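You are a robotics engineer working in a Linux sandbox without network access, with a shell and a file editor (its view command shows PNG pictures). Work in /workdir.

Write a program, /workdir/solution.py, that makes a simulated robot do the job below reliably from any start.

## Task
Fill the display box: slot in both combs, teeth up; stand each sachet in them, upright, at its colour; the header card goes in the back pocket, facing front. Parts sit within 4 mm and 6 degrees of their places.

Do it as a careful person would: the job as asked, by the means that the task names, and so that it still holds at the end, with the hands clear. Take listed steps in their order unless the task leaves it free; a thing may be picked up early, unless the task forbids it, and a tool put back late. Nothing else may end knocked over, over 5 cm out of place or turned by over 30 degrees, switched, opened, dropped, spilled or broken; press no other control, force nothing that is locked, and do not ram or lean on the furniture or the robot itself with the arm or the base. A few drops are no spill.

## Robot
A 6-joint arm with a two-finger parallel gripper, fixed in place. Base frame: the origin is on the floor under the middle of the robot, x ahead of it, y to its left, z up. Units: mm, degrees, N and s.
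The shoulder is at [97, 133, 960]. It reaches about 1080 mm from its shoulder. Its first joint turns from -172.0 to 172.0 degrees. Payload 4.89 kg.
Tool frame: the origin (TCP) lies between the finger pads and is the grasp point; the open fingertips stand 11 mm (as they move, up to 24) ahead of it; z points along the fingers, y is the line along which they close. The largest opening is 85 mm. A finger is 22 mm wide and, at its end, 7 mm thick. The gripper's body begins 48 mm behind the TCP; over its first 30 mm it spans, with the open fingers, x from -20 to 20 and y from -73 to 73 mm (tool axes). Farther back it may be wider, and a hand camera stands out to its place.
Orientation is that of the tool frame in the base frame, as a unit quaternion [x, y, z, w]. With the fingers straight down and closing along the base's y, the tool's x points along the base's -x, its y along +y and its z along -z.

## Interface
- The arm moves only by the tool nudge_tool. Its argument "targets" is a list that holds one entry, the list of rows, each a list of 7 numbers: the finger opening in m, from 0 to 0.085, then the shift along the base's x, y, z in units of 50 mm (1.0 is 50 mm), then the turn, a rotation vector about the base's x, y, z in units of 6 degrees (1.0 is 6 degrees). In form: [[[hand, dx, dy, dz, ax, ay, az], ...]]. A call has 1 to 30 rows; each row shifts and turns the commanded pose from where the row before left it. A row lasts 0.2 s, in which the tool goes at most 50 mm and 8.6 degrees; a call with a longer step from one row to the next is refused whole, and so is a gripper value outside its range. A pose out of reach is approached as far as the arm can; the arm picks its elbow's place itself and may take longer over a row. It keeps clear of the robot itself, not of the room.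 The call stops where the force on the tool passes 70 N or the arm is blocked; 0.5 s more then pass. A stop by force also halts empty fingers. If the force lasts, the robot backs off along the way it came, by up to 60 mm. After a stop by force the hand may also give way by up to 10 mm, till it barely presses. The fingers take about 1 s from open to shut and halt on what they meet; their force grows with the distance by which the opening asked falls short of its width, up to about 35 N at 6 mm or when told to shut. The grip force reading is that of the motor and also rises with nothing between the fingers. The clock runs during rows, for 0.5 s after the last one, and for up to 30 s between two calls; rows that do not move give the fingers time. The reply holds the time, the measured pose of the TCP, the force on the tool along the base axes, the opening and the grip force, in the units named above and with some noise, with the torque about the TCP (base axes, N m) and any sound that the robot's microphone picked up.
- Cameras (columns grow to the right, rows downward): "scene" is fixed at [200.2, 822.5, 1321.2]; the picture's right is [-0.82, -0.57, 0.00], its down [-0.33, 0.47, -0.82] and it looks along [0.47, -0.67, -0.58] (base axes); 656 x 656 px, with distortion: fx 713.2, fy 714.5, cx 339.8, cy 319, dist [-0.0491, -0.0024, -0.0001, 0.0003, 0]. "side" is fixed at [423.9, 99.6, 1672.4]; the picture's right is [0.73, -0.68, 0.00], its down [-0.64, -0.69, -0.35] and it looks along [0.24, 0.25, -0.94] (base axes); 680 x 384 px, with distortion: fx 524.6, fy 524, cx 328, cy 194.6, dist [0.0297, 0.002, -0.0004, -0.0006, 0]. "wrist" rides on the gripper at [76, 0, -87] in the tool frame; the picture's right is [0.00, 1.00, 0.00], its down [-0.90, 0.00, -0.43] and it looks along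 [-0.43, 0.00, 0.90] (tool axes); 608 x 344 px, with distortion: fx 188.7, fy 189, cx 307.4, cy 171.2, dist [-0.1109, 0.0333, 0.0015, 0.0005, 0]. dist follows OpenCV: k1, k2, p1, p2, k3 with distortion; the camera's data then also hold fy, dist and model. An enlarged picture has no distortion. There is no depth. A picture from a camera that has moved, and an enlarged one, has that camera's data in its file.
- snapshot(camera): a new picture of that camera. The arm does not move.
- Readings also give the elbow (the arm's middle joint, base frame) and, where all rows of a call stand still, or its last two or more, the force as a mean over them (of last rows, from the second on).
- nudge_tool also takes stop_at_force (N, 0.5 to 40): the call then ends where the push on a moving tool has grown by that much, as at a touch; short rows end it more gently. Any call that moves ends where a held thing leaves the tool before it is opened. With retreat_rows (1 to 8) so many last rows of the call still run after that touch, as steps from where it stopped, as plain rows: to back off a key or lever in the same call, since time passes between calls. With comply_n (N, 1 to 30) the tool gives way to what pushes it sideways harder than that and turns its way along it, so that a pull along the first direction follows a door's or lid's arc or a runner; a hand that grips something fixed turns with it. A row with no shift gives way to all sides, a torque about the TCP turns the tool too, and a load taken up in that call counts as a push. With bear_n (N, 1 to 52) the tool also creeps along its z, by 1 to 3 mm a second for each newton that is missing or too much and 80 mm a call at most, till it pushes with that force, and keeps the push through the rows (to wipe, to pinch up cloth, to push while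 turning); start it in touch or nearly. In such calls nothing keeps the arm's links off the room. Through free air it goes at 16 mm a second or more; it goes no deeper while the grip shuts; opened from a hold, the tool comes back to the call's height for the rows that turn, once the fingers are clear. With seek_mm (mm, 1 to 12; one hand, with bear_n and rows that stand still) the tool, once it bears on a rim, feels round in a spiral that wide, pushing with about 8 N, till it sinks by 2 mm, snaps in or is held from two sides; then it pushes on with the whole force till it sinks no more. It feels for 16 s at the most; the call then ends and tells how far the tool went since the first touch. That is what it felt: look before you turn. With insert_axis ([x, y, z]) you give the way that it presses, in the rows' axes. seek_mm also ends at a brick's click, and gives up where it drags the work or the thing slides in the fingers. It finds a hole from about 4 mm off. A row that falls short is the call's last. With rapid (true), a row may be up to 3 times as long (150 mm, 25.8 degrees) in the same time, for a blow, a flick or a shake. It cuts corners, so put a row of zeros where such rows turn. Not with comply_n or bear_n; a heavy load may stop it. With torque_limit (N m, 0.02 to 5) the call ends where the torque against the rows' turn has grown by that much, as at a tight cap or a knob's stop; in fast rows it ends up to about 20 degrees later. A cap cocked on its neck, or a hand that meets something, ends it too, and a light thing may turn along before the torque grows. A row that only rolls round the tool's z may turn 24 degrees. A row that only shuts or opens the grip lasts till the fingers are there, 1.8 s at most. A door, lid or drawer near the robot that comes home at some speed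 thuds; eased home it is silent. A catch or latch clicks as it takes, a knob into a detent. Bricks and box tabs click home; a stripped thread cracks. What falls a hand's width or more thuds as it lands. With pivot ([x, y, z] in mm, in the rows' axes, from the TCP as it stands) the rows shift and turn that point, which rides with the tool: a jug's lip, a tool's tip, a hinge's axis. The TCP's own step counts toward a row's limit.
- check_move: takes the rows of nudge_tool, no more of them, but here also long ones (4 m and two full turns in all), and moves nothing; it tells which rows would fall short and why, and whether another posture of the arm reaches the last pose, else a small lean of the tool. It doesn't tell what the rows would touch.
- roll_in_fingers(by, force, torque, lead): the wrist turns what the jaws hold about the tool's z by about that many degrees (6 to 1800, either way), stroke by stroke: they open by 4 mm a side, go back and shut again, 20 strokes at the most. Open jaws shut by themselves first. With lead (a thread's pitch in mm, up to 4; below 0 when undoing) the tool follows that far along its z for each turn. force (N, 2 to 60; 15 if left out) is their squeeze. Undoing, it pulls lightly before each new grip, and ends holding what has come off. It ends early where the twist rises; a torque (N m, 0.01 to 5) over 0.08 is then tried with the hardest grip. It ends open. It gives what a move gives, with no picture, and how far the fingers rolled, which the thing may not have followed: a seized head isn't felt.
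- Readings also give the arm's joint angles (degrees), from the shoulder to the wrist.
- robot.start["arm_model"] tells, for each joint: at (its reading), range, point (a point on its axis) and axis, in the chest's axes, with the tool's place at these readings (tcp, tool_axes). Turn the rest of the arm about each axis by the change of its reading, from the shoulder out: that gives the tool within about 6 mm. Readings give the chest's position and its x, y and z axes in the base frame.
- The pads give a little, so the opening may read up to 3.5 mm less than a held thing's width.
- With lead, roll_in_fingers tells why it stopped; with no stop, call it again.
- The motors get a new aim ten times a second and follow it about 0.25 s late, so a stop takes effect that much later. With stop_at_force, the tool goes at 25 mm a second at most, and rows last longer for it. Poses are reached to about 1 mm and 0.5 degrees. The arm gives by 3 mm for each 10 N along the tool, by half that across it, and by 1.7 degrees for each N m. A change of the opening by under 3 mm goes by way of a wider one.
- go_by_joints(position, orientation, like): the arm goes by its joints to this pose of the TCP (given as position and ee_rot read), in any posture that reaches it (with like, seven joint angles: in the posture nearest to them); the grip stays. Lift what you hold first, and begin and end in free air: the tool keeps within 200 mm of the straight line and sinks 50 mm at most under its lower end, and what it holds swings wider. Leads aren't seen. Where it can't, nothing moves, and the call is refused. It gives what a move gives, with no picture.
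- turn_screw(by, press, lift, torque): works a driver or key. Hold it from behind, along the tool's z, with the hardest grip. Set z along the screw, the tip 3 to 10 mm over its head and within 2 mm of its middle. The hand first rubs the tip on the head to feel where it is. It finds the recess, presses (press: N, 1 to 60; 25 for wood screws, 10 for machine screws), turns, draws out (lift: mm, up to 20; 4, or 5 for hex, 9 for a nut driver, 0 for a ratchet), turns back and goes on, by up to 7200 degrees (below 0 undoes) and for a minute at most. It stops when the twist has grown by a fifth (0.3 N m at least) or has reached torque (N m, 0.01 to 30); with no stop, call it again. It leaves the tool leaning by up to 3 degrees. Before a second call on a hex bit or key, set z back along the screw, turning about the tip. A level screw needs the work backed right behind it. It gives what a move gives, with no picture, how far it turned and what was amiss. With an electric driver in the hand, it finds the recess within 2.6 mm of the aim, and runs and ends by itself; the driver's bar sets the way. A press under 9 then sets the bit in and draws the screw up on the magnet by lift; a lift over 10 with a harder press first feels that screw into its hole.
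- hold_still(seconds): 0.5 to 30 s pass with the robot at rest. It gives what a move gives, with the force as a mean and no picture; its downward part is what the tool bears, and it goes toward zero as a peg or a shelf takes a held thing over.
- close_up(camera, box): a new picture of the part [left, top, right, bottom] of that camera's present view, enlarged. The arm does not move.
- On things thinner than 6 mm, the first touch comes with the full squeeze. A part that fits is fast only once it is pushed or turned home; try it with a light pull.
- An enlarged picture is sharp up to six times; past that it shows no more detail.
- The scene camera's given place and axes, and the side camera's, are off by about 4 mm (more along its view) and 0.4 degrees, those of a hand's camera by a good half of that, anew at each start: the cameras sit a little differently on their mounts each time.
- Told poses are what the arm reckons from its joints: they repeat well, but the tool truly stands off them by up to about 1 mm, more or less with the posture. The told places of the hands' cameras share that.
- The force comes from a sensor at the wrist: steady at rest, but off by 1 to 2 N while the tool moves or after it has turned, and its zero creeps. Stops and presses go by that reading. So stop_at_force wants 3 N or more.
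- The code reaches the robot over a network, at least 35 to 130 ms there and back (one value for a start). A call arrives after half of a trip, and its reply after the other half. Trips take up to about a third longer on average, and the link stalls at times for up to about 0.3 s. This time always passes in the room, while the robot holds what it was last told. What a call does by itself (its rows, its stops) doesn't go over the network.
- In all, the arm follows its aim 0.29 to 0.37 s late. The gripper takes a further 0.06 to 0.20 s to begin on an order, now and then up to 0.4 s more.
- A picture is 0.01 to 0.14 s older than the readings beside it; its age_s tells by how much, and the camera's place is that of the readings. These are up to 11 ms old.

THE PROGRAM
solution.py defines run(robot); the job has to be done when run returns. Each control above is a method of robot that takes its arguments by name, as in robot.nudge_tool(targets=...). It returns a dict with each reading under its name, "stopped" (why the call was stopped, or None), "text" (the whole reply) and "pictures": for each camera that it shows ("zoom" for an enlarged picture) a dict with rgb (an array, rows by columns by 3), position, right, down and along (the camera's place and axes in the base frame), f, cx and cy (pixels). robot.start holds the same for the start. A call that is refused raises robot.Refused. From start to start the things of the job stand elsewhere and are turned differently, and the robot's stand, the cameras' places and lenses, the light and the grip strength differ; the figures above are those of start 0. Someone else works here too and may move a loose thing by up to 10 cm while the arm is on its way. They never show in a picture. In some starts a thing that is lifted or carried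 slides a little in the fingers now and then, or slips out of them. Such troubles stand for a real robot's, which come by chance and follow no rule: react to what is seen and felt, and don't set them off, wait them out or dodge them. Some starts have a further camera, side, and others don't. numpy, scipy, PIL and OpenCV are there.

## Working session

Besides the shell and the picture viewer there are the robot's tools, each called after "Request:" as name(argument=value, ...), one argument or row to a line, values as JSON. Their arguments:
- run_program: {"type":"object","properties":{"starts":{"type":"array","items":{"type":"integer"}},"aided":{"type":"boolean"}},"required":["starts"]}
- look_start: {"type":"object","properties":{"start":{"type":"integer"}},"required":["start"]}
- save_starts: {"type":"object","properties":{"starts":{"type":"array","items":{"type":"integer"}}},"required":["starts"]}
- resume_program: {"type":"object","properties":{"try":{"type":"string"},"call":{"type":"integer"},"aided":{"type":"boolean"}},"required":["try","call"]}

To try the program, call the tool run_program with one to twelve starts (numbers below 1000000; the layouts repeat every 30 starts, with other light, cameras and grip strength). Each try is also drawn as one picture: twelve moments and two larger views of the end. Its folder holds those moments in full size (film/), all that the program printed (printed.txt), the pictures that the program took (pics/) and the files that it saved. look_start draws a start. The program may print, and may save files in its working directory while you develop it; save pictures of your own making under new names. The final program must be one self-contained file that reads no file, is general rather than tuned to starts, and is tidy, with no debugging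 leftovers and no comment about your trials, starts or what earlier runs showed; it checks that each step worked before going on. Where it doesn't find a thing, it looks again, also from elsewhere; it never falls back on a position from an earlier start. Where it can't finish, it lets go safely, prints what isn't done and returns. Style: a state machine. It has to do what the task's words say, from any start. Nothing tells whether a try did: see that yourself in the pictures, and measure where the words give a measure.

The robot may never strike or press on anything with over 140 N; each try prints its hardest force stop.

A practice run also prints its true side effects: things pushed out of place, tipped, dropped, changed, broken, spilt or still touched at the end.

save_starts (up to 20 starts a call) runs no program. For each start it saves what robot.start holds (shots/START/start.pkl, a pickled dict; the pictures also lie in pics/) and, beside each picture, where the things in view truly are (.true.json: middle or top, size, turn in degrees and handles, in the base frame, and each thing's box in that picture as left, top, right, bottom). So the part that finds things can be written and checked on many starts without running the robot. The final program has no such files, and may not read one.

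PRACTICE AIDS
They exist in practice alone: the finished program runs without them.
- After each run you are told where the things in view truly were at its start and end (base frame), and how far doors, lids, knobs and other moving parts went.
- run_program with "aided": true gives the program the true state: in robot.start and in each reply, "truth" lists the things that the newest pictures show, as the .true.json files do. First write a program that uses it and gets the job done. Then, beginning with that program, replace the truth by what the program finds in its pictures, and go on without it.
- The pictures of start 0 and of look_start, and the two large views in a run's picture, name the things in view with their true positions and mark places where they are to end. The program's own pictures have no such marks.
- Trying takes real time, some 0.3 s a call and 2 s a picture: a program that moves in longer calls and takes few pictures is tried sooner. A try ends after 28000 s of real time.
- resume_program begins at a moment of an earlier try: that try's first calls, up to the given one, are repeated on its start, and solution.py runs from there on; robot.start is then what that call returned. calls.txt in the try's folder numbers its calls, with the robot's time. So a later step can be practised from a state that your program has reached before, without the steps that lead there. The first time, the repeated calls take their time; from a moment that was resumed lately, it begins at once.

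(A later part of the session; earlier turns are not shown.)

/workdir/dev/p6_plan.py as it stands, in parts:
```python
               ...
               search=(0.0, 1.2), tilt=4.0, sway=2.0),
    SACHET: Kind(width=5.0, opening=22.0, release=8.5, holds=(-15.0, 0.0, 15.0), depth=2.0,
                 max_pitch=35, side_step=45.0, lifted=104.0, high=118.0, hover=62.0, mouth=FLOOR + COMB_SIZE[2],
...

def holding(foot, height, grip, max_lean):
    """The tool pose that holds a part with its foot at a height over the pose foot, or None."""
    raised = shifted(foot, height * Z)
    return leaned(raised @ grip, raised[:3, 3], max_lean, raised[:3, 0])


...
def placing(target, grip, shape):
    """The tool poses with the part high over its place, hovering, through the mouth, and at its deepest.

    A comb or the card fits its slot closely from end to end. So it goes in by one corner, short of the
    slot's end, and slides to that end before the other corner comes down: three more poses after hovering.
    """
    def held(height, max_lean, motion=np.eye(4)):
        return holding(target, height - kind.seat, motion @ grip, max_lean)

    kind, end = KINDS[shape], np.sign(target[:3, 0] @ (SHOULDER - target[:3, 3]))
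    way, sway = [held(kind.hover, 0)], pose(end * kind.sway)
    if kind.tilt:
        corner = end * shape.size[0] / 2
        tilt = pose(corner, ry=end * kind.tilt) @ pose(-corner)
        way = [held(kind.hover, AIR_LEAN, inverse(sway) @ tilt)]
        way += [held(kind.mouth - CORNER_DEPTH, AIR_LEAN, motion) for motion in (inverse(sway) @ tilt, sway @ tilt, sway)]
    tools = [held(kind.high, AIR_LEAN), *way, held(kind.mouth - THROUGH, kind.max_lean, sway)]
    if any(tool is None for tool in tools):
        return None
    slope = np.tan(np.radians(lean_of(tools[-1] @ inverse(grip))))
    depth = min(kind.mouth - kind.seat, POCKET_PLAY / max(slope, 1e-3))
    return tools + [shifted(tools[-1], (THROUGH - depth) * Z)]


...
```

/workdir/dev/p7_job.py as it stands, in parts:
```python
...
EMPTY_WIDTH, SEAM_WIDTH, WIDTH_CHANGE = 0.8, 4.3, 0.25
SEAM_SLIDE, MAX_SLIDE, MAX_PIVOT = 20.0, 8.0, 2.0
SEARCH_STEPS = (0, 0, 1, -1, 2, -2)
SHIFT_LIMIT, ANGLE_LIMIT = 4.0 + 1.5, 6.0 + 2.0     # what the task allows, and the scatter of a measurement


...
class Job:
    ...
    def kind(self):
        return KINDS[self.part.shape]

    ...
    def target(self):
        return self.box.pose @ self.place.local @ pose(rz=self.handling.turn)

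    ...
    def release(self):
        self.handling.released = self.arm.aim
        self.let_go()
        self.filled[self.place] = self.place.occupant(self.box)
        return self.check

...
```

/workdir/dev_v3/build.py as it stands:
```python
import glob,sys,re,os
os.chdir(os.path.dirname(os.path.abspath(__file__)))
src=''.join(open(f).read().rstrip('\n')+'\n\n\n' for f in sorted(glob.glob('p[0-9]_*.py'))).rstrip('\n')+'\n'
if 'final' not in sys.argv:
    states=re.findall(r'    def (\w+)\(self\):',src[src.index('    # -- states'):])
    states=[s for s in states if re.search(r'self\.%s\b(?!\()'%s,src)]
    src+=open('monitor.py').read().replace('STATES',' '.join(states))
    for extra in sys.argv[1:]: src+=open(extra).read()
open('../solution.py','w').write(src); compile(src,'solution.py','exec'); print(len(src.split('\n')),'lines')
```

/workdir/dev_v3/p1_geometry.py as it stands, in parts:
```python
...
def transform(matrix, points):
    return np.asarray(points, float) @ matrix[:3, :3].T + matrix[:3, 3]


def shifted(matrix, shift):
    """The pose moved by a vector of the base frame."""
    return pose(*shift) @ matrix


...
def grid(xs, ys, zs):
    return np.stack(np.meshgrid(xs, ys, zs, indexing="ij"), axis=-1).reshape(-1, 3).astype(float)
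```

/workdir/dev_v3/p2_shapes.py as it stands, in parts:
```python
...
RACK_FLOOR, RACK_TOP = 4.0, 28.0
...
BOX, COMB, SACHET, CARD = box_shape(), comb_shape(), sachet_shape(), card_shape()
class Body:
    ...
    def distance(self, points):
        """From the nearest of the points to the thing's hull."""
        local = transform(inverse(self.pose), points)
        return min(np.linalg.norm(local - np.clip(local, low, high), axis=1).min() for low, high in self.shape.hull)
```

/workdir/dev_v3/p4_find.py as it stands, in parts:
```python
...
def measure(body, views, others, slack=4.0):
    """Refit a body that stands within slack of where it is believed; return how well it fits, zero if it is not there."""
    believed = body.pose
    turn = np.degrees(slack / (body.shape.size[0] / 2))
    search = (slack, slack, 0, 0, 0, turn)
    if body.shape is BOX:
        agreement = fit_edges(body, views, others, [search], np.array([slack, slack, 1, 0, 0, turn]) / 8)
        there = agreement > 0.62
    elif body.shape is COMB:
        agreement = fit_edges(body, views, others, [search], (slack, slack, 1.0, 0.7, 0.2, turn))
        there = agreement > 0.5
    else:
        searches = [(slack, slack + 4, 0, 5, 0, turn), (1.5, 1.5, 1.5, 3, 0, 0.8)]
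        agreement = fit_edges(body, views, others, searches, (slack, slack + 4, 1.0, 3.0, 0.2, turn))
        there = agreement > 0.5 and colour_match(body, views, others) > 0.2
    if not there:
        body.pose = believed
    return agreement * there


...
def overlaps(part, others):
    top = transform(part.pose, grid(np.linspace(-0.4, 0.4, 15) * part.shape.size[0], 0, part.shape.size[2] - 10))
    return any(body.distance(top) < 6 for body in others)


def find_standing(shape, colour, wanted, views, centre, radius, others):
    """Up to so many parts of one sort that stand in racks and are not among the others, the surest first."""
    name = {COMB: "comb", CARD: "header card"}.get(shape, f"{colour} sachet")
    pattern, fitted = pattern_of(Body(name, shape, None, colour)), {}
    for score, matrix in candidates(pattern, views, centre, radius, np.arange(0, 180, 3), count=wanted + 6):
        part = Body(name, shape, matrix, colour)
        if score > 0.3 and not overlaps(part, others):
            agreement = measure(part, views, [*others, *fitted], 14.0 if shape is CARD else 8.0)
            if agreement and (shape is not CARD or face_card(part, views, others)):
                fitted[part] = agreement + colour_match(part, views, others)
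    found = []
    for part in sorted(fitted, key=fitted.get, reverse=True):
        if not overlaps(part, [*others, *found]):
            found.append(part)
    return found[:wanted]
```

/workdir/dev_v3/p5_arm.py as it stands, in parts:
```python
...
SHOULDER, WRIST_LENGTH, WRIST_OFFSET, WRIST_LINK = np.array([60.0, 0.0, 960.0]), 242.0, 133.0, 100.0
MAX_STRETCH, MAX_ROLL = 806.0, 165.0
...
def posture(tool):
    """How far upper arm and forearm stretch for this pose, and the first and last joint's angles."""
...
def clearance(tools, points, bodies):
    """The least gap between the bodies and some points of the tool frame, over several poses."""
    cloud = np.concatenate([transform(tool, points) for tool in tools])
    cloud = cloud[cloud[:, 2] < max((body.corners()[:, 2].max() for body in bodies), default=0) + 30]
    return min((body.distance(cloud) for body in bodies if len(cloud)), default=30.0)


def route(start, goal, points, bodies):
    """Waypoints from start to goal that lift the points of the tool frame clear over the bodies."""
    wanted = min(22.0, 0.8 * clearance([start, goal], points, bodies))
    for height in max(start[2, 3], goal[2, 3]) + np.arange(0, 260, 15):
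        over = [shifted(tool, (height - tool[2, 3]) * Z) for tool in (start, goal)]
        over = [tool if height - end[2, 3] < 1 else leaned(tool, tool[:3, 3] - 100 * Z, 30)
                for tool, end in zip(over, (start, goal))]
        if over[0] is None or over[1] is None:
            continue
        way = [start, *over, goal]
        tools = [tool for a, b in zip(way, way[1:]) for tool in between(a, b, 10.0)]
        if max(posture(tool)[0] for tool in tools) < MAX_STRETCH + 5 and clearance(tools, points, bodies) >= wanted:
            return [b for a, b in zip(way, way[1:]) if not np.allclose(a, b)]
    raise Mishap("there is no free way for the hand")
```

View /workdir/pics/a.jpg

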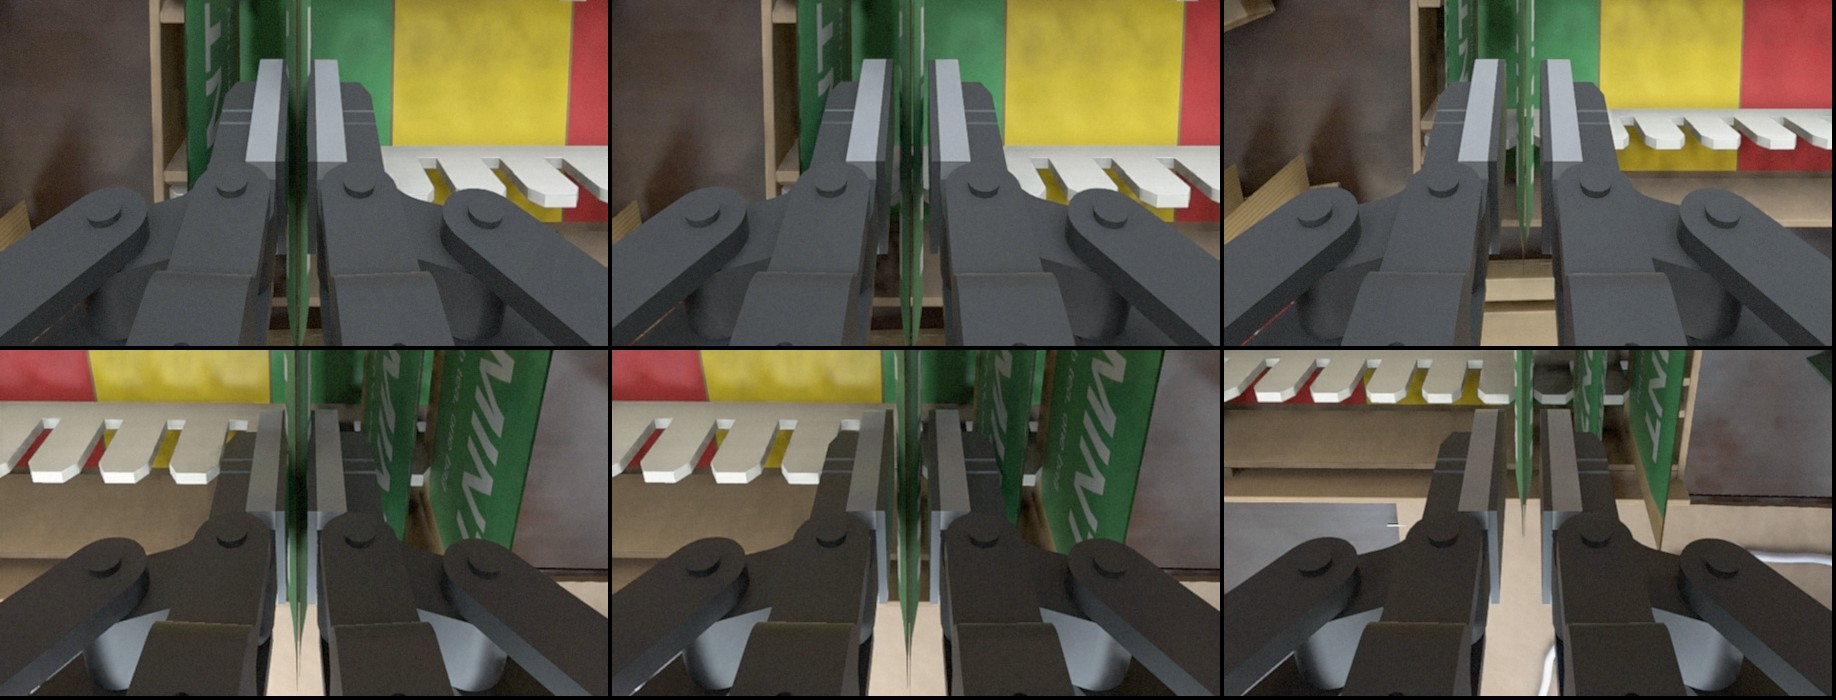

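```bash
cd /workdir/dev && python3 - <<'E'
def sub(f,a,b):
    s=open(f).read(); assert s.count(a)==1,(f,a,s.count(a)); open(f,'w').write(s.replace(a,b))
sub('p6_plan.py',"holds=(-15.0, 0.0, 15.0), depth=2.0,","holds=(-15.0, 0.0, 15.0), depth=-1.0,")
sub('p7_job.py',"SEAM_SLIDE, MAX_SLIDE, MAX_PIVOT = 20.0,","SEAM_SLIDE, MAX_SLIDE, MAX_PIVOT = 17.0,")
sub('p6_plan.py',"""def holding(foot,""","""def near_end(target):
    \"\"\"The sign of the pose's x that points to the robot.\"\"\"
    return np.sign(target[:3, 0] @ (SHOULDER - target[:3, 3]))


def holding(foot,""")
sub('p6_plan.py',"KINDS[shape], np.sign(target[:3, 0] @ (SHOULDER - target[:3, 3]))","KINDS[shape], near_end(target)")
sub('p7_job.py',"""        self.handling.released = self.arm.aim
""","""        \"\"\"Let go, and reckon with the loose box having given way to a part that slid to its slot's end.\"\"\"
        self.handling.released = self.arm.aim
        self.box.pose = shifted(self.box.pose, BOX_YIELD * self.kind.sway * near_end(self.target) * self.target[:3, 0])
""")
sub('p7_job.py',"SEARCH_STEPS = (0, 0, 1, -1, 2, -2)\n","SEARCH_STEPS = (0, 0, 1, -1, 2, -2)\nBOX_YIELD = 0.7\n")
sub('p5_arm.py',"""    wanted = min(22.0, 0.8 * clearance([start, goal], points, bodies))
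""","""    wanted = min(22.0, 0.8 * clearance([start, goal], points, bodies))
    reach = max(MAX_STRETCH, posture(start)[0]) + 5
""")
sub('p5_arm.py',"for tool in tools) < MAX_STRETCH + 5 and","for tool in tools) < reach and")
sub('p4_find.py',"there = agreement > 0.5 and colour_match","there = agreement > 0.4 and colour_match")
sub('p4_find.py',"if agreement and (shape is not CARD","if agreement > 0.5 and (shape is not CARD")
sub('p4_find.py',"""    top = transform(part.pose, grid(np.linspace(-0.4, 0.4, 15) * part.shape.size[0], 0, part.shape.size[2] - 10))
    return any(body.distance(top) < 6 for body in others)""","""    length, _, height = part.shape.size
    points = transform(part.pose, grid(np.linspace(-0.4, 0.4, 15) * length, 0, (RACK_TOP, height - 10)))
    return any(body.distance(points) < 6 for body in others)""")
E
python3 build.py
```

```text
1507 lines
```

Request:
run_program(
  starts=[60,62,63,66,67,68,69,70,71,72,74,75],
  aided=true,
)

```text
start 60: the program ran to its end; ended at 491 s after 277 calls; force stops 0; side effects: none; picture: runs/017_start60/film.png
truly, at the start (base frame, mm): display box middle [722.0, 360.0, 748.0], turned -44.0 degrees; card comb middle [620.0, 260.0, 745.0], turned -46.0 degrees; card comb middle [646.0, 286.0, 745.0], turned -46.0 degrees; mint sachet middle [792.0, 175.0, 764.0], turned 46.0 degrees; mint sachet middle [507.0, 503.0, 764.0], turned 31.0 degrees; mint sachet middle [859.0, 110.0, 764.0], turned 46.0 degrees; chamomile sachet middle [539.0, 449.0, 764.0], turned 31.0 degrees; chamomile sachet middle [837.0, 132.0, 764.0], turned 46.0 degrees; chamomile sachet middle [491.0, 529.0, 764.0], turned 31.0 degrees; hibiscus sachet middle [815.0, 153.0, 764.0], turned 46.0 degrees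; hibiscus sachet middle [523.0, 476.0, 764.0], turned 31.0 degrees; hibiscus sachet middle [555.0, 423.0, 764.0], turned 31.0 degrees; header card middle [599.0, 570.0, 791.0], turned -60.0 degrees; comb rack middle [633.0, 273.0, 728.0], turned 44.0 degrees; sachet rack middle [826.0, 143.0, 734.0], turned -44.0 degrees
truly, at the end (base frame, mm): display box middle [719.0, 364.0, 748.0], turned -44.0 degrees; card comb middle [695.0, 340.0, 745.0], turned -44.0 degrees; card comb middle [737.0, 384.0, 745.0], turned -44.0 degrees; mint sachet middle [654.0, 421.0, 776.0], turned 46.0 degrees; mint sachet middle [684.0, 393.0, 776.0], turned 46.0 degrees; mint sachet middle [670.0, 407.0, 776.0], turned 46.0 degrees; chamomile sachet middle [731.0, 347.0, 776.0], turned 47.0 degrees; chamomile sachet middle [701.0, 377.0, 776.0], turned 46.0 degrees; chamomile sachet middle [716.0, 362.0, 776.0], turned 46.0 degrees; hibiscus sachet middle [778.0, 302.0, 776.0], turned 46.0 degrees; hibiscus sachet middle [762.0, 317.0, 776.0], turned 46.0 degrees; hibiscus sachet middle [747.0, 333.0, 776.0], turned 46.0 degrees; header card middle [760.0, 408.0, 791.0], turned -44.0 degrees; comb rack middle [633.0, 273.0, 728.0], turned 45.0 degrees; sachet rack middle [826.0, 142.0, 734.0], turned -44.0 degrees; crimping iron cord middle [843.0, 575.0, 729.0]
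truly, parts that move: crimping iron jaw turns from 16 (shut) to 0 (open) degrees: 16 at the start, 16 to 16 on the way, 16 at the end

start 62: the program ran to its end; ended at 458 s after 261 calls; force stops 0; side effects: none; picture: runs/017_start62/film.png
truly, at the start (base frame, mm): display box middle [766.0, 433.0, 748.0], turned -43.0 degrees; card comb middle [685.0, 291.0, 745.0], turned -45.0 degrees; card comb middle [711.0, 317.0, 745.0], turned -45.0 degrees; mint sachet middle [844.0, 306.0, 764.0], turned 56.0 degrees; mint sachet middle [557.0, 576.0, 764.0], turned 35.0 degrees; mint sachet middle [921.0, 254.0, 764.0], turned 56.0 degrees; chamomile sachet middle [592.0, 526.0, 764.0], turned 35.0 degrees; chamomile sachet middle [895.0, 271.0, 764.0], turned 56.0 degrees; chamomile sachet middle [539.0, 602.0, 764.0], turned 35.0 degrees; hibiscus sachet middle [870.0, 289.0, 764.0], turned 56.0 degrees; hibiscus sachet middle [575.0, 551.0, 764.0], turned 35.0 degrees; hibiscus sachet middle [610.0, 500.0, 764.0], turned 35.0 degrees; header card middle [642.0, 629.0, 791.0], turned -45.0 degrees; comb rack middle [698.0, 304.0, 728.0], turned 45.0 degrees
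truly, at the end (base frame, mm): display box middle [762.0, 438.0, 748.0], turned -42.0 degrees; card comb middle [779.0, 458.0, 745.0], turned -42.0 degrees; card comb middle [739.0, 413.0, 745.0], turned -42.0 degrees; mint sachet middle [695.0, 493.0, 776.0], turned 48.0 degrees; mint sachet middle [712.0, 479.0, 776.0], turned 48.0 degrees; mint sachet middle [727.0, 465.0, 776.0], turned 47.0 degrees; chamomile sachet middle [743.0, 450.0, 776.0], turned 48.0 degrees; chamomile sachet middle [759.0, 435.0, 776.0], turned 47.0 degrees; chamomile sachet middle [773.0, 422.0, 776.0], turned 48.0 degrees; hibiscus sachet middle [823.0, 378.0, 776.0], turned 47.0 degrees; hibiscus sachet middle [807.0, 392.0, 776.0], turned 47.0 degrees; hibiscus sachet middle [791.0, 407.0, 776.0], turned 47.0 degrees; header card middle [803.0, 484.0, 791.0], turned -43.0 degrees; sachet rack middle [882.0, 280.0, 734.0], turned -34.0 degrees; comb rack middle [698.0, 304.0, 728.0], turned 45.0 degrees; crimping iron plug middle [1064.0, 421.0, 764.0], turned -135.0 degrees

start 63: the program ran to its end; ended at 433 s after 261 calls; force stops 0; side effects: none; picture: runs/017_start63/film.png
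truly, at the start (base frame, mm): display box middle [682.0, 446.0, 748.0], turned -39.0 degrees; card comb middle [633.0, 288.0, 745.0], turned -44.0 degrees; card comb middle [658.0, 314.0, 745.0], turned -44.0 degrees; mint sachet middle [769.0, 332.0, 764.0], turned 46.0 degrees; mint sachet middle [454.0, 586.0, 764.0], turned 39.0 degrees; mint sachet middle [835.0, 267.0, 764.0], turned 46.0 degrees; chamomile sachet middle [493.0, 537.0, 764.0], turned 39.0 degrees; chamomile sachet middle [813.0, 289.0, 764.0], turned 46.0 degrees; chamomile sachet middle [435.0, 610.0, 764.0], turned 39.0 degrees; hibiscus sachet middle [791.0, 310.0, 764.0], turned 46.0 degrees; hibiscus sachet middle [474.0, 562.0, 764.0], turned 39.0 degrees; hibiscus sachet middle [513.0, 513.0, 764.0], turned 39.0 degrees; header card middle [564.0, 656.0, 791.0], turned -43.0 degrees; comb rack middle [646.0, 301.0, 728.0], turned 46.0 degrees; sachet rack middle [802.0, 300.0, 734.0], turned -44.0 degrees
truly, at the end (base frame, mm): display box middle [679.0, 450.0, 748.0], turned -39.0 degrees; card comb middle [657.0, 424.0, 745.0], turned -39.0 degrees; card comb middle [695.0, 471.0, 745.0], turned -39.0 degrees; mint sachet middle [642.0, 476.0, 776.0], turned 51.0 degrees; mint sachet middle [609.0, 502.0, 776.0], turned 51.0 degrees; mint sachet middle [626.0, 489.0, 776.0], turned 50.0 degrees; chamomile sachet middle [658.0, 463.0, 776.0], turned 51.0 degrees; chamomile sachet middle [691.0, 435.0, 776.0], turned 51.0 degrees; chamomile sachet middle [675.0, 448.0, 776.0], turned 51.0 degrees; hibiscus sachet middle [742.0, 394.0, 776.0], turned 51.0 degrees; hibiscus sachet middle [725.0, 409.0, 776.0], turned 51.0 degrees; hibiscus sachet middle [709.0, 421.0, 776.0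], turned 51.0 degrees; header card middle [717.0, 499.0, 791.0], turned -39.0 degrees; sachet rack middle [802.0, 299.0, 734.0], turned -45.0 degrees; comb rack middle [646.0, 301.0, 728.0], turned 46.0 degrees; crimping iron plug middle [993.0, 421.0, 764.0], turned -135.0 degrees
truly, parts that move: crimping iron jaw turns from 16 (shut) to 0 (open) degrees: 16 at the start, 16 to 16 on the way, 16 at the end

start 66: the program ran to its end; ended at 478 s after 283 calls; force stops 0; side effects: none; picture: runs/017_start66/film.png
truly, at the start (base frame, mm): display box middle [799.0, 418.0, 748.0], turned -45.0 degrees; card comb middle [722.0, 297.0, 745.0], turned -41.0 degrees; card comb middle [746.0, 324.0, 745.0], turned -41.0 degrees; mint sachet middle [870.0, 247.0, 764.0], turned 40.0 degrees; mint sachet middle [531.0, 489.0, 764.0], turned 50.0 degrees; mint sachet middle [929.0, 176.0, 764.0], turned 40.0 degrees; chamomile sachet middle [578.0, 449.0, 764.0], turned 50.0 degrees; chamomile sachet middle [910.0, 200.0, 764.0], turned 40.0 degrees; chamomile sachet middle [507.0, 509.0, 764.0], turned 50.0 degrees; hibiscus sachet middle [890.0, 223.0, 764.0], turned 40.0 degrees; hibiscus sachet middle [554.0, 469.0, 764.0], turned 50.0 degrees; hibiscus sachet middle [602.0, 429.0, 764.0], turned 50.0 degrees; header card middle [652.0, 557.0, 791.0], turned -36.0 degrees; comb rack middle [734.0, 311.0, 728.0], turned 49.0 degrees
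truly, at the end (base frame, mm): display box middle [795.0, 422.0, 748.0], turned -44.0 degrees; card comb middle [813.0, 441.0, 745.0], turned -44.0 degrees; card comb middle [771.0, 398.0, 745.0], turned -44.0 degrees; mint sachet middle [762.0, 450.0, 776.0], turned 46.0 degrees; mint sachet middle [731.0, 481.0, 776.0], turned 46.0 degrees; mint sachet middle [746.0, 465.0, 776.0], turned 46.0 degrees; chamomile sachet middle [777.0, 435.0, 776.0], turned 46.0 degrees; chamomile sachet middle [792.0, 419.0, 776.0], turned 46.0 degrees; chamomile sachet middle [806.0, 406.0, 776.0], turned 46.0 degrees; hibiscus sachet middle [853.0, 359.0, 776.0], turned 46.0 degrees; hibiscus sachet middle [823.0, 389.0, 776.0], turned 45.0 degrees; hibiscus sachet middle [837.0, 376.0, 776.0], turned 46.0 degrees; header card middle [837.0, 466.0, 791.0], turned -45.0 degrees; comb rack middle [734.0, 311.0, 728.0], turned 49.0 degrees; sachet rack middle [900.0, 212.0, 734.0], turned -50.0 degrees; crimping iron plug middle [1099.0, 386.0, 764.0], turned -135.0 degrees

start 67: the program ran to its end; ended at 472 s after 281 calls; force stops 0; side effects: none; picture: runs/017_start67/film.png
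truly, at the start (base frame, mm): display box middle [725.0, 357.0, 748.0], turned -47.0 degrees; card comb middle [605.0, 261.0, 745.0], turned -50.0 degrees; card comb middle [633.0, 284.0, 745.0], turned -50.0 degrees; mint sachet middle [762.0, 155.0, 764.0], turned 60.0 degrees; mint sachet middle [474.0, 478.0, 764.0], turned 48.0 degrees; mint sachet middle [842.0, 108.0, 764.0], turned 60.0 degrees; chamomile sachet middle [519.0, 436.0, 764.0], turned 48.0 degrees; chamomile sachet middle [815.0, 124.0, 764.0], turned 60.0 degrees; chamomile sachet middle [451.0, 499.0, 764.0], turned 48.0 degrees; hibiscus sachet middle [789.0, 139.0, 764.0], turned 60.0 degrees; hibiscus sachet middle [497.0, 457.0, 764.0], turned 48.0 degrees; hibiscus sachet middle [542.0, 415.0, 764.0], turned 48.0 degrees; header card middle [581.0, 504.0, 791.0], turned -45.0 degrees; sachet rack middle [497.0, 457.0, 734.0], turned -42.0 degrees; card rack middle [580.0, 502.0, 733.0], turned 45.0 degrees; comb rack middle [619.0, 272.0, 728.0], turned 40.0 degrees
truly, at the end (base frame, mm): display box middle [721.0, 361.0, 748.0], turned -46.0 degrees; card comb middle [740.0, 380.0, 745.0], turned -46.0 degrees; card comb middle [697.0, 338.0, 745.0], turned -46.0 degrees; mint sachet middle [658.0, 422.0, 776.0], turned 44.0 degrees; mint sachet middle [689.0, 390.0, 776.0], turned 43.0 degrees; mint sachet middle [674.0, 405.0, 776.0], turned 44.0 degrees; chamomile sachet middle [733.0, 343.0, 776.0], turned 43.0 degrees; chamomile sachet middle [704.0, 375.0, 776.0], turned 44.0 degrees; chamomile sachet middle [718.0, 361.0, 776.0], turned 44.0 degrees; hibiscus sachet middle [763.0, 312.0, 776.0], turned 44.0 degrees; hibiscus sachet middle [778.0, 297.0, 776.0], turned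 44.0 degrees; hibiscus sachet middle [748.0, 328.0, 776.0], turned 44.0 degrees; header card middle [766.0, 405.0, 791.0], turned -47.0 degrees; comb rack middle [619.0, 272.0, 728.0], turned 40.0 degrees; sachet rack middle [809.0, 128.0, 734.0], turned -30.0 degrees; crimping iron plug middle [1029.0, 315.0, 764.0], turned -135.0 degrees

start 68: the program ran to its end; ended at 650 s after 381 calls; force stops 0; side effects: none; picture: runs/017_start68/film.png
truly, at the start (base frame, mm): display box middle [758.0, 377.0, 748.0], turned -26.0 degrees; card comb middle [628.0, 252.0, 745.0], turned -38.0 degrees; card comb middle [650.0, 280.0, 745.0], turned -38.0 degrees; mint sachet middle [836.0, 229.0, 764.0], turned 51.0 degrees; mint sachet middle [523.0, 494.0, 764.0], turned 44.0 degrees; mint sachet middle [908.0, 170.0, 764.0], turned 51.0 degrees; chamomile sachet middle [566.0, 450.0, 764.0], turned 44.0 degrees; chamomile sachet middle [884.0, 189.0, 764.0], turned 51.0 degrees; chamomile sachet middle [502.0, 517.0, 764.0], turned 44.0 degrees; hibiscus sachet middle [860.0, 209.0, 764.0], turned 51.0 degrees; hibiscus sachet middle [545.0, 472.0, 764.0], turned 44.0 degrees; hibiscus sachet middle [588.0, 427.0, 764.0], turned 44.0 degrees; header card middle [592.0, 592.0, 791.0], turned -42.0 degrees; comb rack middle [639.0, 266.0, 728.0], turned 52.0 degrees; sachet rack middle [545.0, 472.0, 734.0], turned -46.0 degrees; sachet rack middle [872.0, 199.0, 734.0], turned -39.0 degrees
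truly, at the end (base frame, mm): display box middle [752.0, 381.0, 748.0], turned -25.0 degrees; card comb middle [738.0, 350.0, 745.0], turned -25.0 degrees; card comb middle [763.0, 405.0, 745.0], turned -25.0 degrees; mint sachet middle [780.0, 223.0, 744.0], turned 21.0 degrees; mint sachet middle [673.0, 414.0, 776.0], turned 65.0 degrees; mint sachet middle [692.0, 405.0, 776.0], turned 65.0 degrees; chamomile sachet middle [770.0, 369.0, 776.0], turned 65.0 degrees; chamomile sachet middle [750.0, 377.0, 776.0], turned 65.0 degrees; chamomile sachet middle [731.0, 388.0, 776.0], turned 65.0 degrees; hibiscus sachet middle [809.0, 350.0, 776.0], turned 65.0 degrees; hibiscus sachet middle [828.0, 341.0, 776.0], turned 65.0 degrees; hibiscus sachet middle [789.0, 360.0, 776.0], turned 65.0 degrees; header card middle [778.0, 436.0, 791.0], turned -25.0 degrees; sachet rack middle [872.0, 199.0, 734.0], turned -39.0 degrees; comb rack middle [639.0, 266.0, 728.0], turned 52.0 degrees; crimping iron plug middle [1064.0, 350.0, 764.0], turned -135.0 degrees

start 69: the program ran to its end; ended at 450 s after 263 calls; force stops 0; side effects: none; picture: runs/017_start69/film.png
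truly, at the start (base frame, mm): display box middle [763.0, 319.0, 748.0], turned -46.0 degrees; card comb middle [625.0, 188.0, 745.0], turned -54.0 degrees; card comb middle [654.0, 209.0, 745.0], turned -54.0 degrees; mint sachet middle [799.0, 149.0, 764.0], turned 43.0 degrees; mint sachet middle [496.0, 411.0, 764.0], turned 53.0 degrees; mint sachet middle [862.0, 81.0, 764.0], turned 43.0 degrees; chamomile sachet middle [546.0, 374.0, 764.0], turned 53.0 degrees; chamomile sachet middle [841.0, 104.0, 764.0], turned 43.0 degrees; chamomile sachet middle [471.0, 429.0, 764.0], turned 53.0 degrees; hibiscus sachet middle [820.0, 127.0, 764.0], turned 43.0 degrees; hibiscus sachet middle [521.0, 392.0, 764.0], turned 53.0 degrees; hibiscus sachet middle [570.0, 355.0, 764.0], turned 53.0 degrees; header card middle [639.0, 487.0, 791.0], turned -31.0 degrees; comb rack middle [639.0, 199.0, 728.0], turned 36.0 degrees
truly, at the end (base frame, mm): display box middle [759.0, 324.0, 748.0], turned -46.0 degrees; card comb middle [735.0, 300.0, 745.0], turned -46.0 degrees; card comb middle [778.0, 343.0, 745.0], turned -46.0 degrees; mint sachet middle [726.0, 352.0, 776.0], turned 44.0 degrees; mint sachet middle [710.0, 369.0, 776.0], turned 44.0 degrees; mint sachet middle [696.0, 383.0, 776.0], turned 44.0 degrees; chamomile sachet middle [771.0, 306.0, 776.0], turned 44.0 degrees; chamomile sachet middle [742.0, 336.0, 776.0], turned 44.0 degrees; chamomile sachet middle [756.0, 322.0, 776.0], turned 44.0 degrees; hibiscus sachet middle [816.0, 259.0, 776.0], turned 44.0 degrees; hibiscus sachet middle [801.0, 276.0, 776.0], turned 44.0 degrees; hibiscus sachet middle [787.0, 290.0, 776.0], turned 44.0 degrees; header card middle [802.0, 367.0, 791.0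], turned -46.0 degrees; sachet rack middle [830.0, 115.0, 734.0], turned -47.0 degrees; comb rack middle [639.0, 199.0, 728.0], turned 36.0 degrees; crimping iron plug middle [1064.0, 280.0, 764.0], turned -135.0 degrees

start 70: the program ran to its end; ended at 486 s after 289 calls; force stops 0; side effects: none; picture: runs/017_start70/film.png
truly, at the start (base frame, mm): display box middle [694.0, 459.0, 748.0], turned -46.0 degrees; card comb middle [589.0, 328.0, 745.0], turned -42.0 degrees; card comb middle [613.0, 355.0, 745.0], turned -42.0 degrees; mint sachet middle [719.0, 257.0, 764.0], turned 61.0 degrees; mint sachet middle [416.0, 524.0, 764.0], turned 64.0 degrees; mint sachet middle [801.0, 212.0, 764.0], turned 61.0 degrees; chamomile sachet middle [472.0, 497.0, 764.0], turned 64.0 degrees; chamomile sachet middle [774.0, 227.0, 764.0], turned 61.0 degrees; chamomile sachet middle [388.0, 537.0, 764.0], turned 64.0 degrees; hibiscus sachet middle [746.0, 242.0, 764.0], turned 61.0 degrees; hibiscus sachet middle [444.0, 511.0, 764.0], turned 64.0 degrees; hibiscus sachet middle [500.0, 484.0, 764.0], turned 64.0 degrees; header card middle [559.0, 633.0, 791.0], turned -34.0 degrees; comb rack middle [601.0, 342.0, 728.0], turned 48.0 degrees; sachet rack middle [760.0, 234.0, 734.0], turned -29.0 degrees; sachet rack middle [444.0, 511.0, 734.0], turned -26.0 degrees
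truly, at the end (base frame, mm): display box middle [690.0, 463.0, 748.0], turned -45.0 degrees; card comb middle [666.0, 440.0, 745.0], turned -45.0 degrees; card comb middle [709.0, 482.0, 745.0], turned -45.0 degrees; mint sachet middle [626.0, 524.0, 776.0], turned 45.0 degrees; mint sachet middle [642.0, 508.0, 776.0], turned 45.0 degrees; mint sachet middle [656.0, 493.0, 776.0], turned 45.0 degrees; chamomile sachet middle [687.0, 462.0, 776.0], turned 45.0 degrees; chamomile sachet middle [702.0, 445.0, 776.0], turned 45.0 degrees; chamomile sachet middle [673.0, 476.0, 776.0], turned 45.0 degrees; hibiscus sachet middle [748.0, 400.0, 776.0], turned 45.0 degrees; hibiscus sachet middle [732.0, 417.0, 776.0], turned 45.0 degrees; hibiscus sachet middle [718.0, 430.0, 776.0], turned 45.0 degrees; header card middle [734.0, 506.0, 791.0], turned -46.0 degrees; comb rack middle [601.0, 342.0, 728.0], turned 48.0 degrees; sachet rack middle [760.0, 234.0, 734.0], turned -29.0 degrees; crimping iron plug middle [993.0, 421.0, 764.0], turned -135.0 degrees
truly, parts that move: crimping iron jaw turns from 16 (shut) to 0 (open) degrees: 16 at the start, 16 to 16 on the way, 16 at the end

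start 71: the program ran to its end; ended at 480 s after 261 calls; force stops 0; side effects: none; picture: runs/017_start71/film.png
truly, at the start (base frame, mm): display box middle [789.0, 505.0, 748.0], turned -43.0 degrees; card comb middle [684.0, 357.0, 745.0], turned -39.0 degrees; card comb middle [707.0, 386.0, 745.0], turned -39.0 degrees; mint sachet middle [820.0, 284.0, 764.0], turned 35.0 degrees; mint sachet middle [540.0, 610.0, 764.0], turned 42.0 degrees; mint sachet middle [874.0, 208.0, 764.0], turned 35.0 degrees; chamomile sachet middle [582.0, 564.0, 764.0], turned 42.0 degrees; chamomile sachet middle [856.0, 234.0, 764.0], turned 35.0 degrees; chamomile sachet middle [519.0, 633.0, 764.0], turned 42.0 degrees; hibiscus sachet middle [838.0, 259.0, 764.0], turned 35.0 degrees; hibiscus sachet middle [561.0, 587.0, 764.0], turned 42.0 degrees; hibiscus sachet middle [602.0, 541.0, 764.0], turned 42.0 degrees; header card middle [649.0, 693.0, 791.0], turned -39.0 degrees; comb rack middle [696.0, 372.0, 728.0], turned 51.0 degrees; sachet rack middle [561.0, 587.0, 734.0], turned -48.0 degrees
truly, at the end (base frame, mm): display box middle [784.0, 509.0, 748.0], turned -44.0 degrees; card comb middle [802.0, 528.0, 745.0], turned -44.0 degrees; card comb middle [760.0, 485.0, 745.0], turned -44.0 degrees; mint sachet middle [735.0, 551.0, 776.0], turned 46.0 degrees; mint sachet middle [750.0, 537.0, 776.0], turned 46.0 degrees; mint sachet middle [720.0, 566.0, 776.0], turned 46.0 degrees; chamomile sachet middle [781.0, 506.0, 776.0], turned 46.0 degrees; chamomile sachet middle [764.0, 523.0, 776.0], turned 46.0 degrees; chamomile sachet middle [795.0, 493.0, 776.0], turned 46.0 degrees; hibiscus sachet middle [843.0, 447.0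, 776.0], turned 46.0 degrees; hibiscus sachet middle [827.0, 462.0, 776.0], turned 46.0 degrees; hibiscus sachet middle [812.0, 477.0, 776.0], turned 46.0 degrees; header card middle [824.0, 553.0, 791.0], turned -44.0 degrees; comb rack middle [696.0, 372.0, 728.0], turned 51.0 degrees; sachet rack middle [847.0, 246.0, 734.0], turned -54.0 degrees; crimping iron cord middle [879.0, 681.0, 729.0]

start 72: the program ran to its end; ended at 462 s after 269 calls; force stops 0; side effects: none; picture: runs/017_start72/film.png
truly, at the start (base frame, mm): display box middle [809.0, 339.0, 748.0], turned -48.0 degrees; card comb middle [693.0, 248.0, 745.0], turned -53.0 degrees; card comb middle [722.0, 270.0, 745.0], turned -53.0 degrees; mint sachet middle [862.0, 186.0, 764.0], turned 38.0 degrees; mint sachet middle [574.0, 483.0, 764.0], turned 9.0 degrees; mint sachet middle [919.0, 113.0, 764.0], turned 38.0 degrees; chamomile sachet middle [583.0, 422.0, 764.0], turned 9.0 degrees; chamomile sachet middle [900.0, 137.0, 764.0], turned 38.0 degrees; chamomile sachet middle [569.0, 513.0, 764.0], turned 9.0 degrees; hibiscus sachet middle [881.0, 161.0, 764.0], turned 38.0 degrees; hibiscus sachet middle [579.0, 452.0, 764.0], turned 9.0 degrees; hibiscus sachet middle [588.0, 391.0, 764.0], turned 9.0 degrees; header card middle [648.0, 565.0, 791.0], turned -53.0 degrees; sachet rack middle [579.0, 452.0, 734.0], turned -81.0 degrees; comb rack middle [708.0, 259.0, 728.0], turned 37.0 degrees; card rack middle [647.0, 564.0, 733.0], turned 37.0 degrees
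truly, at the end (base frame, mm): display box middle [806.0, 344.0, 748.0], turned -47.0 degrees; card comb middle [825.0, 363.0, 745.0], turned -47.0 degrees; card comb middle [781.0, 321.0, 745.0], turned -47.0 degrees; mint sachet middle [760.0, 390.0, 776.0], turned 43.0 degrees; mint sachet middle [774.0, 375.0, 776.0], turned 42.0 degrees; mint sachet middle [745.0, 405.0, 776.0], turned 43.0 degrees; chamomile sachet middle [817.0, 328.0, 776.0], turned 43.0 degrees; chamomile sachet middle [789.0, 357.0, 776.0], turned 43.0 degrees; chamomile sachet middle [804.0, 343.0, 776.0], turned 43.0 degrees; hibiscus sachet middle [861.0, 279.0, 776.0], turned 42.0 degrees; hibiscus sachet middle [847.0, 295.0, 776.0], turned 42.0 degrees; hibiscus sachet middle [833.0, 311.0, 776.0], turned 43.0 degrees; header card middle [851.0, 386.0, 791.0], turned -48.0 degrees; sachet rack middle [890.0, 149.0, 734.0], turned -52.0 degrees; comb rack middle [708.0, 259.0, 728.0], turned 37.0 degrees; crimping iron plug middle [1099.0, 315.0, 764.0], turned -135.0 degrees
truly, parts that move: crimping iron jaw turns from 16 (shut) to 0 (open) degrees: 16 at the start, 16 to 16 on the way, 16 at the end

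start 74: the program ran to its end; ended at 495 s after 276 calls; force stops 0; side effects: none; picture: runs/017_start74/film.png
truly, at the start (base frame, mm): display box middle [729.0, 407.0, 748.0], turned -43.0 degrees; card comb middle [605.0, 299.0, 745.0], turned -52.0 degrees; card comb middle [633.0, 321.0, 745.0], turned -52.0 degrees; mint sachet middle [761.0, 221.0, 764.0], turned 31.0 degrees; mint sachet middle [468.0, 489.0, 764.0], turned 59.0 degrees; mint sachet middle [808.0, 141.0, 764.0], turned 31.0 degrees; chamomile sachet middle [521.0, 457.0, 764.0], turned 59.0 degrees; chamomile sachet middle [792.0, 168.0, 764.0], turned 31.0 degrees; chamomile sachet middle [441.0, 505.0, 764.0], turned 59.0 degrees; hibiscus sachet middle [776.0, 195.0, 764.0], turned 31.0 degrees; hibiscus sachet middle [494.0, 473.0, 764.0], turned 59.0 degrees; hibiscus sachet middle [548.0, 441.0, 764.0], turned 59.0 degrees; header card middle [547.0, 610.0, 791.0], turned -12.0 degrees
truly, at the end (base frame, mm): display box middle [721.0, 414.0, 748.0], turned -43.0 degrees; card comb middle [698.0, 389.0, 745.0], turned -43.0 degrees; card comb middle [739.0, 434.0, 745.0], turned -43.0 degrees; mint sachet middle [686.0, 441.0, 776.0], turned 48.0 degrees; mint sachet middle [654.0, 471.0, 776.0], turned 47.0 degrees; mint sachet middle [671.0, 455.0, 776.0], turned 48.0 degrees; chamomile sachet middle [733.0, 398.0, 776.0], turned 47.0 degrees; chamomile sachet middle [718.0, 412.0, 776.0], turned 47.0 degrees; chamomile sachet middle [701.0, 428.0, 776.0], turned 47.0 degrees; hibiscus sachet middle [781.0, 354.0, 776.0], turned 47.0 degrees; hibiscus sachet middle [766.0, 368.0, 776.0], turned 47.0 degrees; hibiscus sachet middle [750.0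, 383.0, 776.0], turned 47.0 degrees; header card middle [763.0, 461.0, 791.0], turned -43.0 degrees; comb rack middle [619.0, 311.0, 728.0], turned 38.0 degrees; sachet rack middle [784.0, 182.0, 734.0], turned -59.0 degrees; crimping iron plug middle [1029.0, 385.0, 764.0], turned -135.0 degrees
truly, parts that move: crimping iron jaw turns from 16 (shut) to 0 (open) degrees: 16 at the start, 16 to 16 on the way, 16 at the end

start 75: the program ran to its end; ended at 597 s after 345 calls; force stops 0; side effects: none; picture: runs/017_start75/film.png
truly, at the start (base frame, mm): display box middle [835.0, 384.0, 748.0], turned -38.0 degrees; card comb middle [727.0, 245.0, 745.0], turned -39.0 degrees; card comb middle [750.0, 273.0, 745.0], turned -39.0 degrees; mint sachet middle [861.0, 171.0, 764.0], turned 48.0 degrees; mint sachet middle [592.0, 491.0, 764.0], turned 75.0 degrees; mint sachet middle [930.0, 109.0, 764.0], turned 48.0 degrees; chamomile sachet middle [652.0, 475.0, 764.0], turned 75.0 degrees; chamomile sachet middle [907.0, 130.0, 764.0], turned 48.0 degrees; chamomile sachet middle [562.0, 499.0, 764.0], turned 75.0 degrees; hibiscus sachet middle [884.0, 150.0, 764.0], turned 48.0 degrees; hibiscus sachet middle [622.0, 483.0, 764.0], turned 75.0 degrees; hibiscus sachet middle [682.0, 467.0, 764.0], turned 75.0 degrees; header card middle [706.0, 582.0, 791.0], turned -53.0 degrees
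truly, at the end (base frame, mm): display box middle [831.0, 389.0, 748.0], turned -38.0 degrees; card comb middle [810.0, 362.0, 745.0], turned -38.0 degrees; card comb middle [847.0, 410.0, 745.0], turned -38.0 degrees; mint sachet middle [778.0, 425.0, 776.0], turned 52.0 degrees; mint sachet middle [794.0, 412.0, 776.0], turned 52.0 degrees; mint sachet middle [760.0, 439.0, 776.0], turned 52.0 degrees; chamomile sachet middle [845.0, 374.0, 776.0], turned 52.0 degrees; chamomile sachet middle [828.0, 385.0, 776.0], turned 52.0 degrees; chamomile sachet middle [810.0, 399.0, 776.0], turned 52.0 degrees; hibiscus sachet middle [861.0, 361.0, 776.0], turned 52.0 degrees; hibiscus sachet middle [896.0, 334.0, 776.0], turned 52.0 degrees; hibiscus sachet middle [878.0, 348.0, 776.0], turned 52.0 degrees; header card middle [868.0, 437.0, 791.0], turned -38.0 degrees; comb rack middle [738.0, 259.0, 728.0], turned 51.0 degrees; sachet rack middle [896.0, 140.0, 734.0], turned -42.0 degrees; crimping iron cord middle [914.0, 575.0, 729.0]
```

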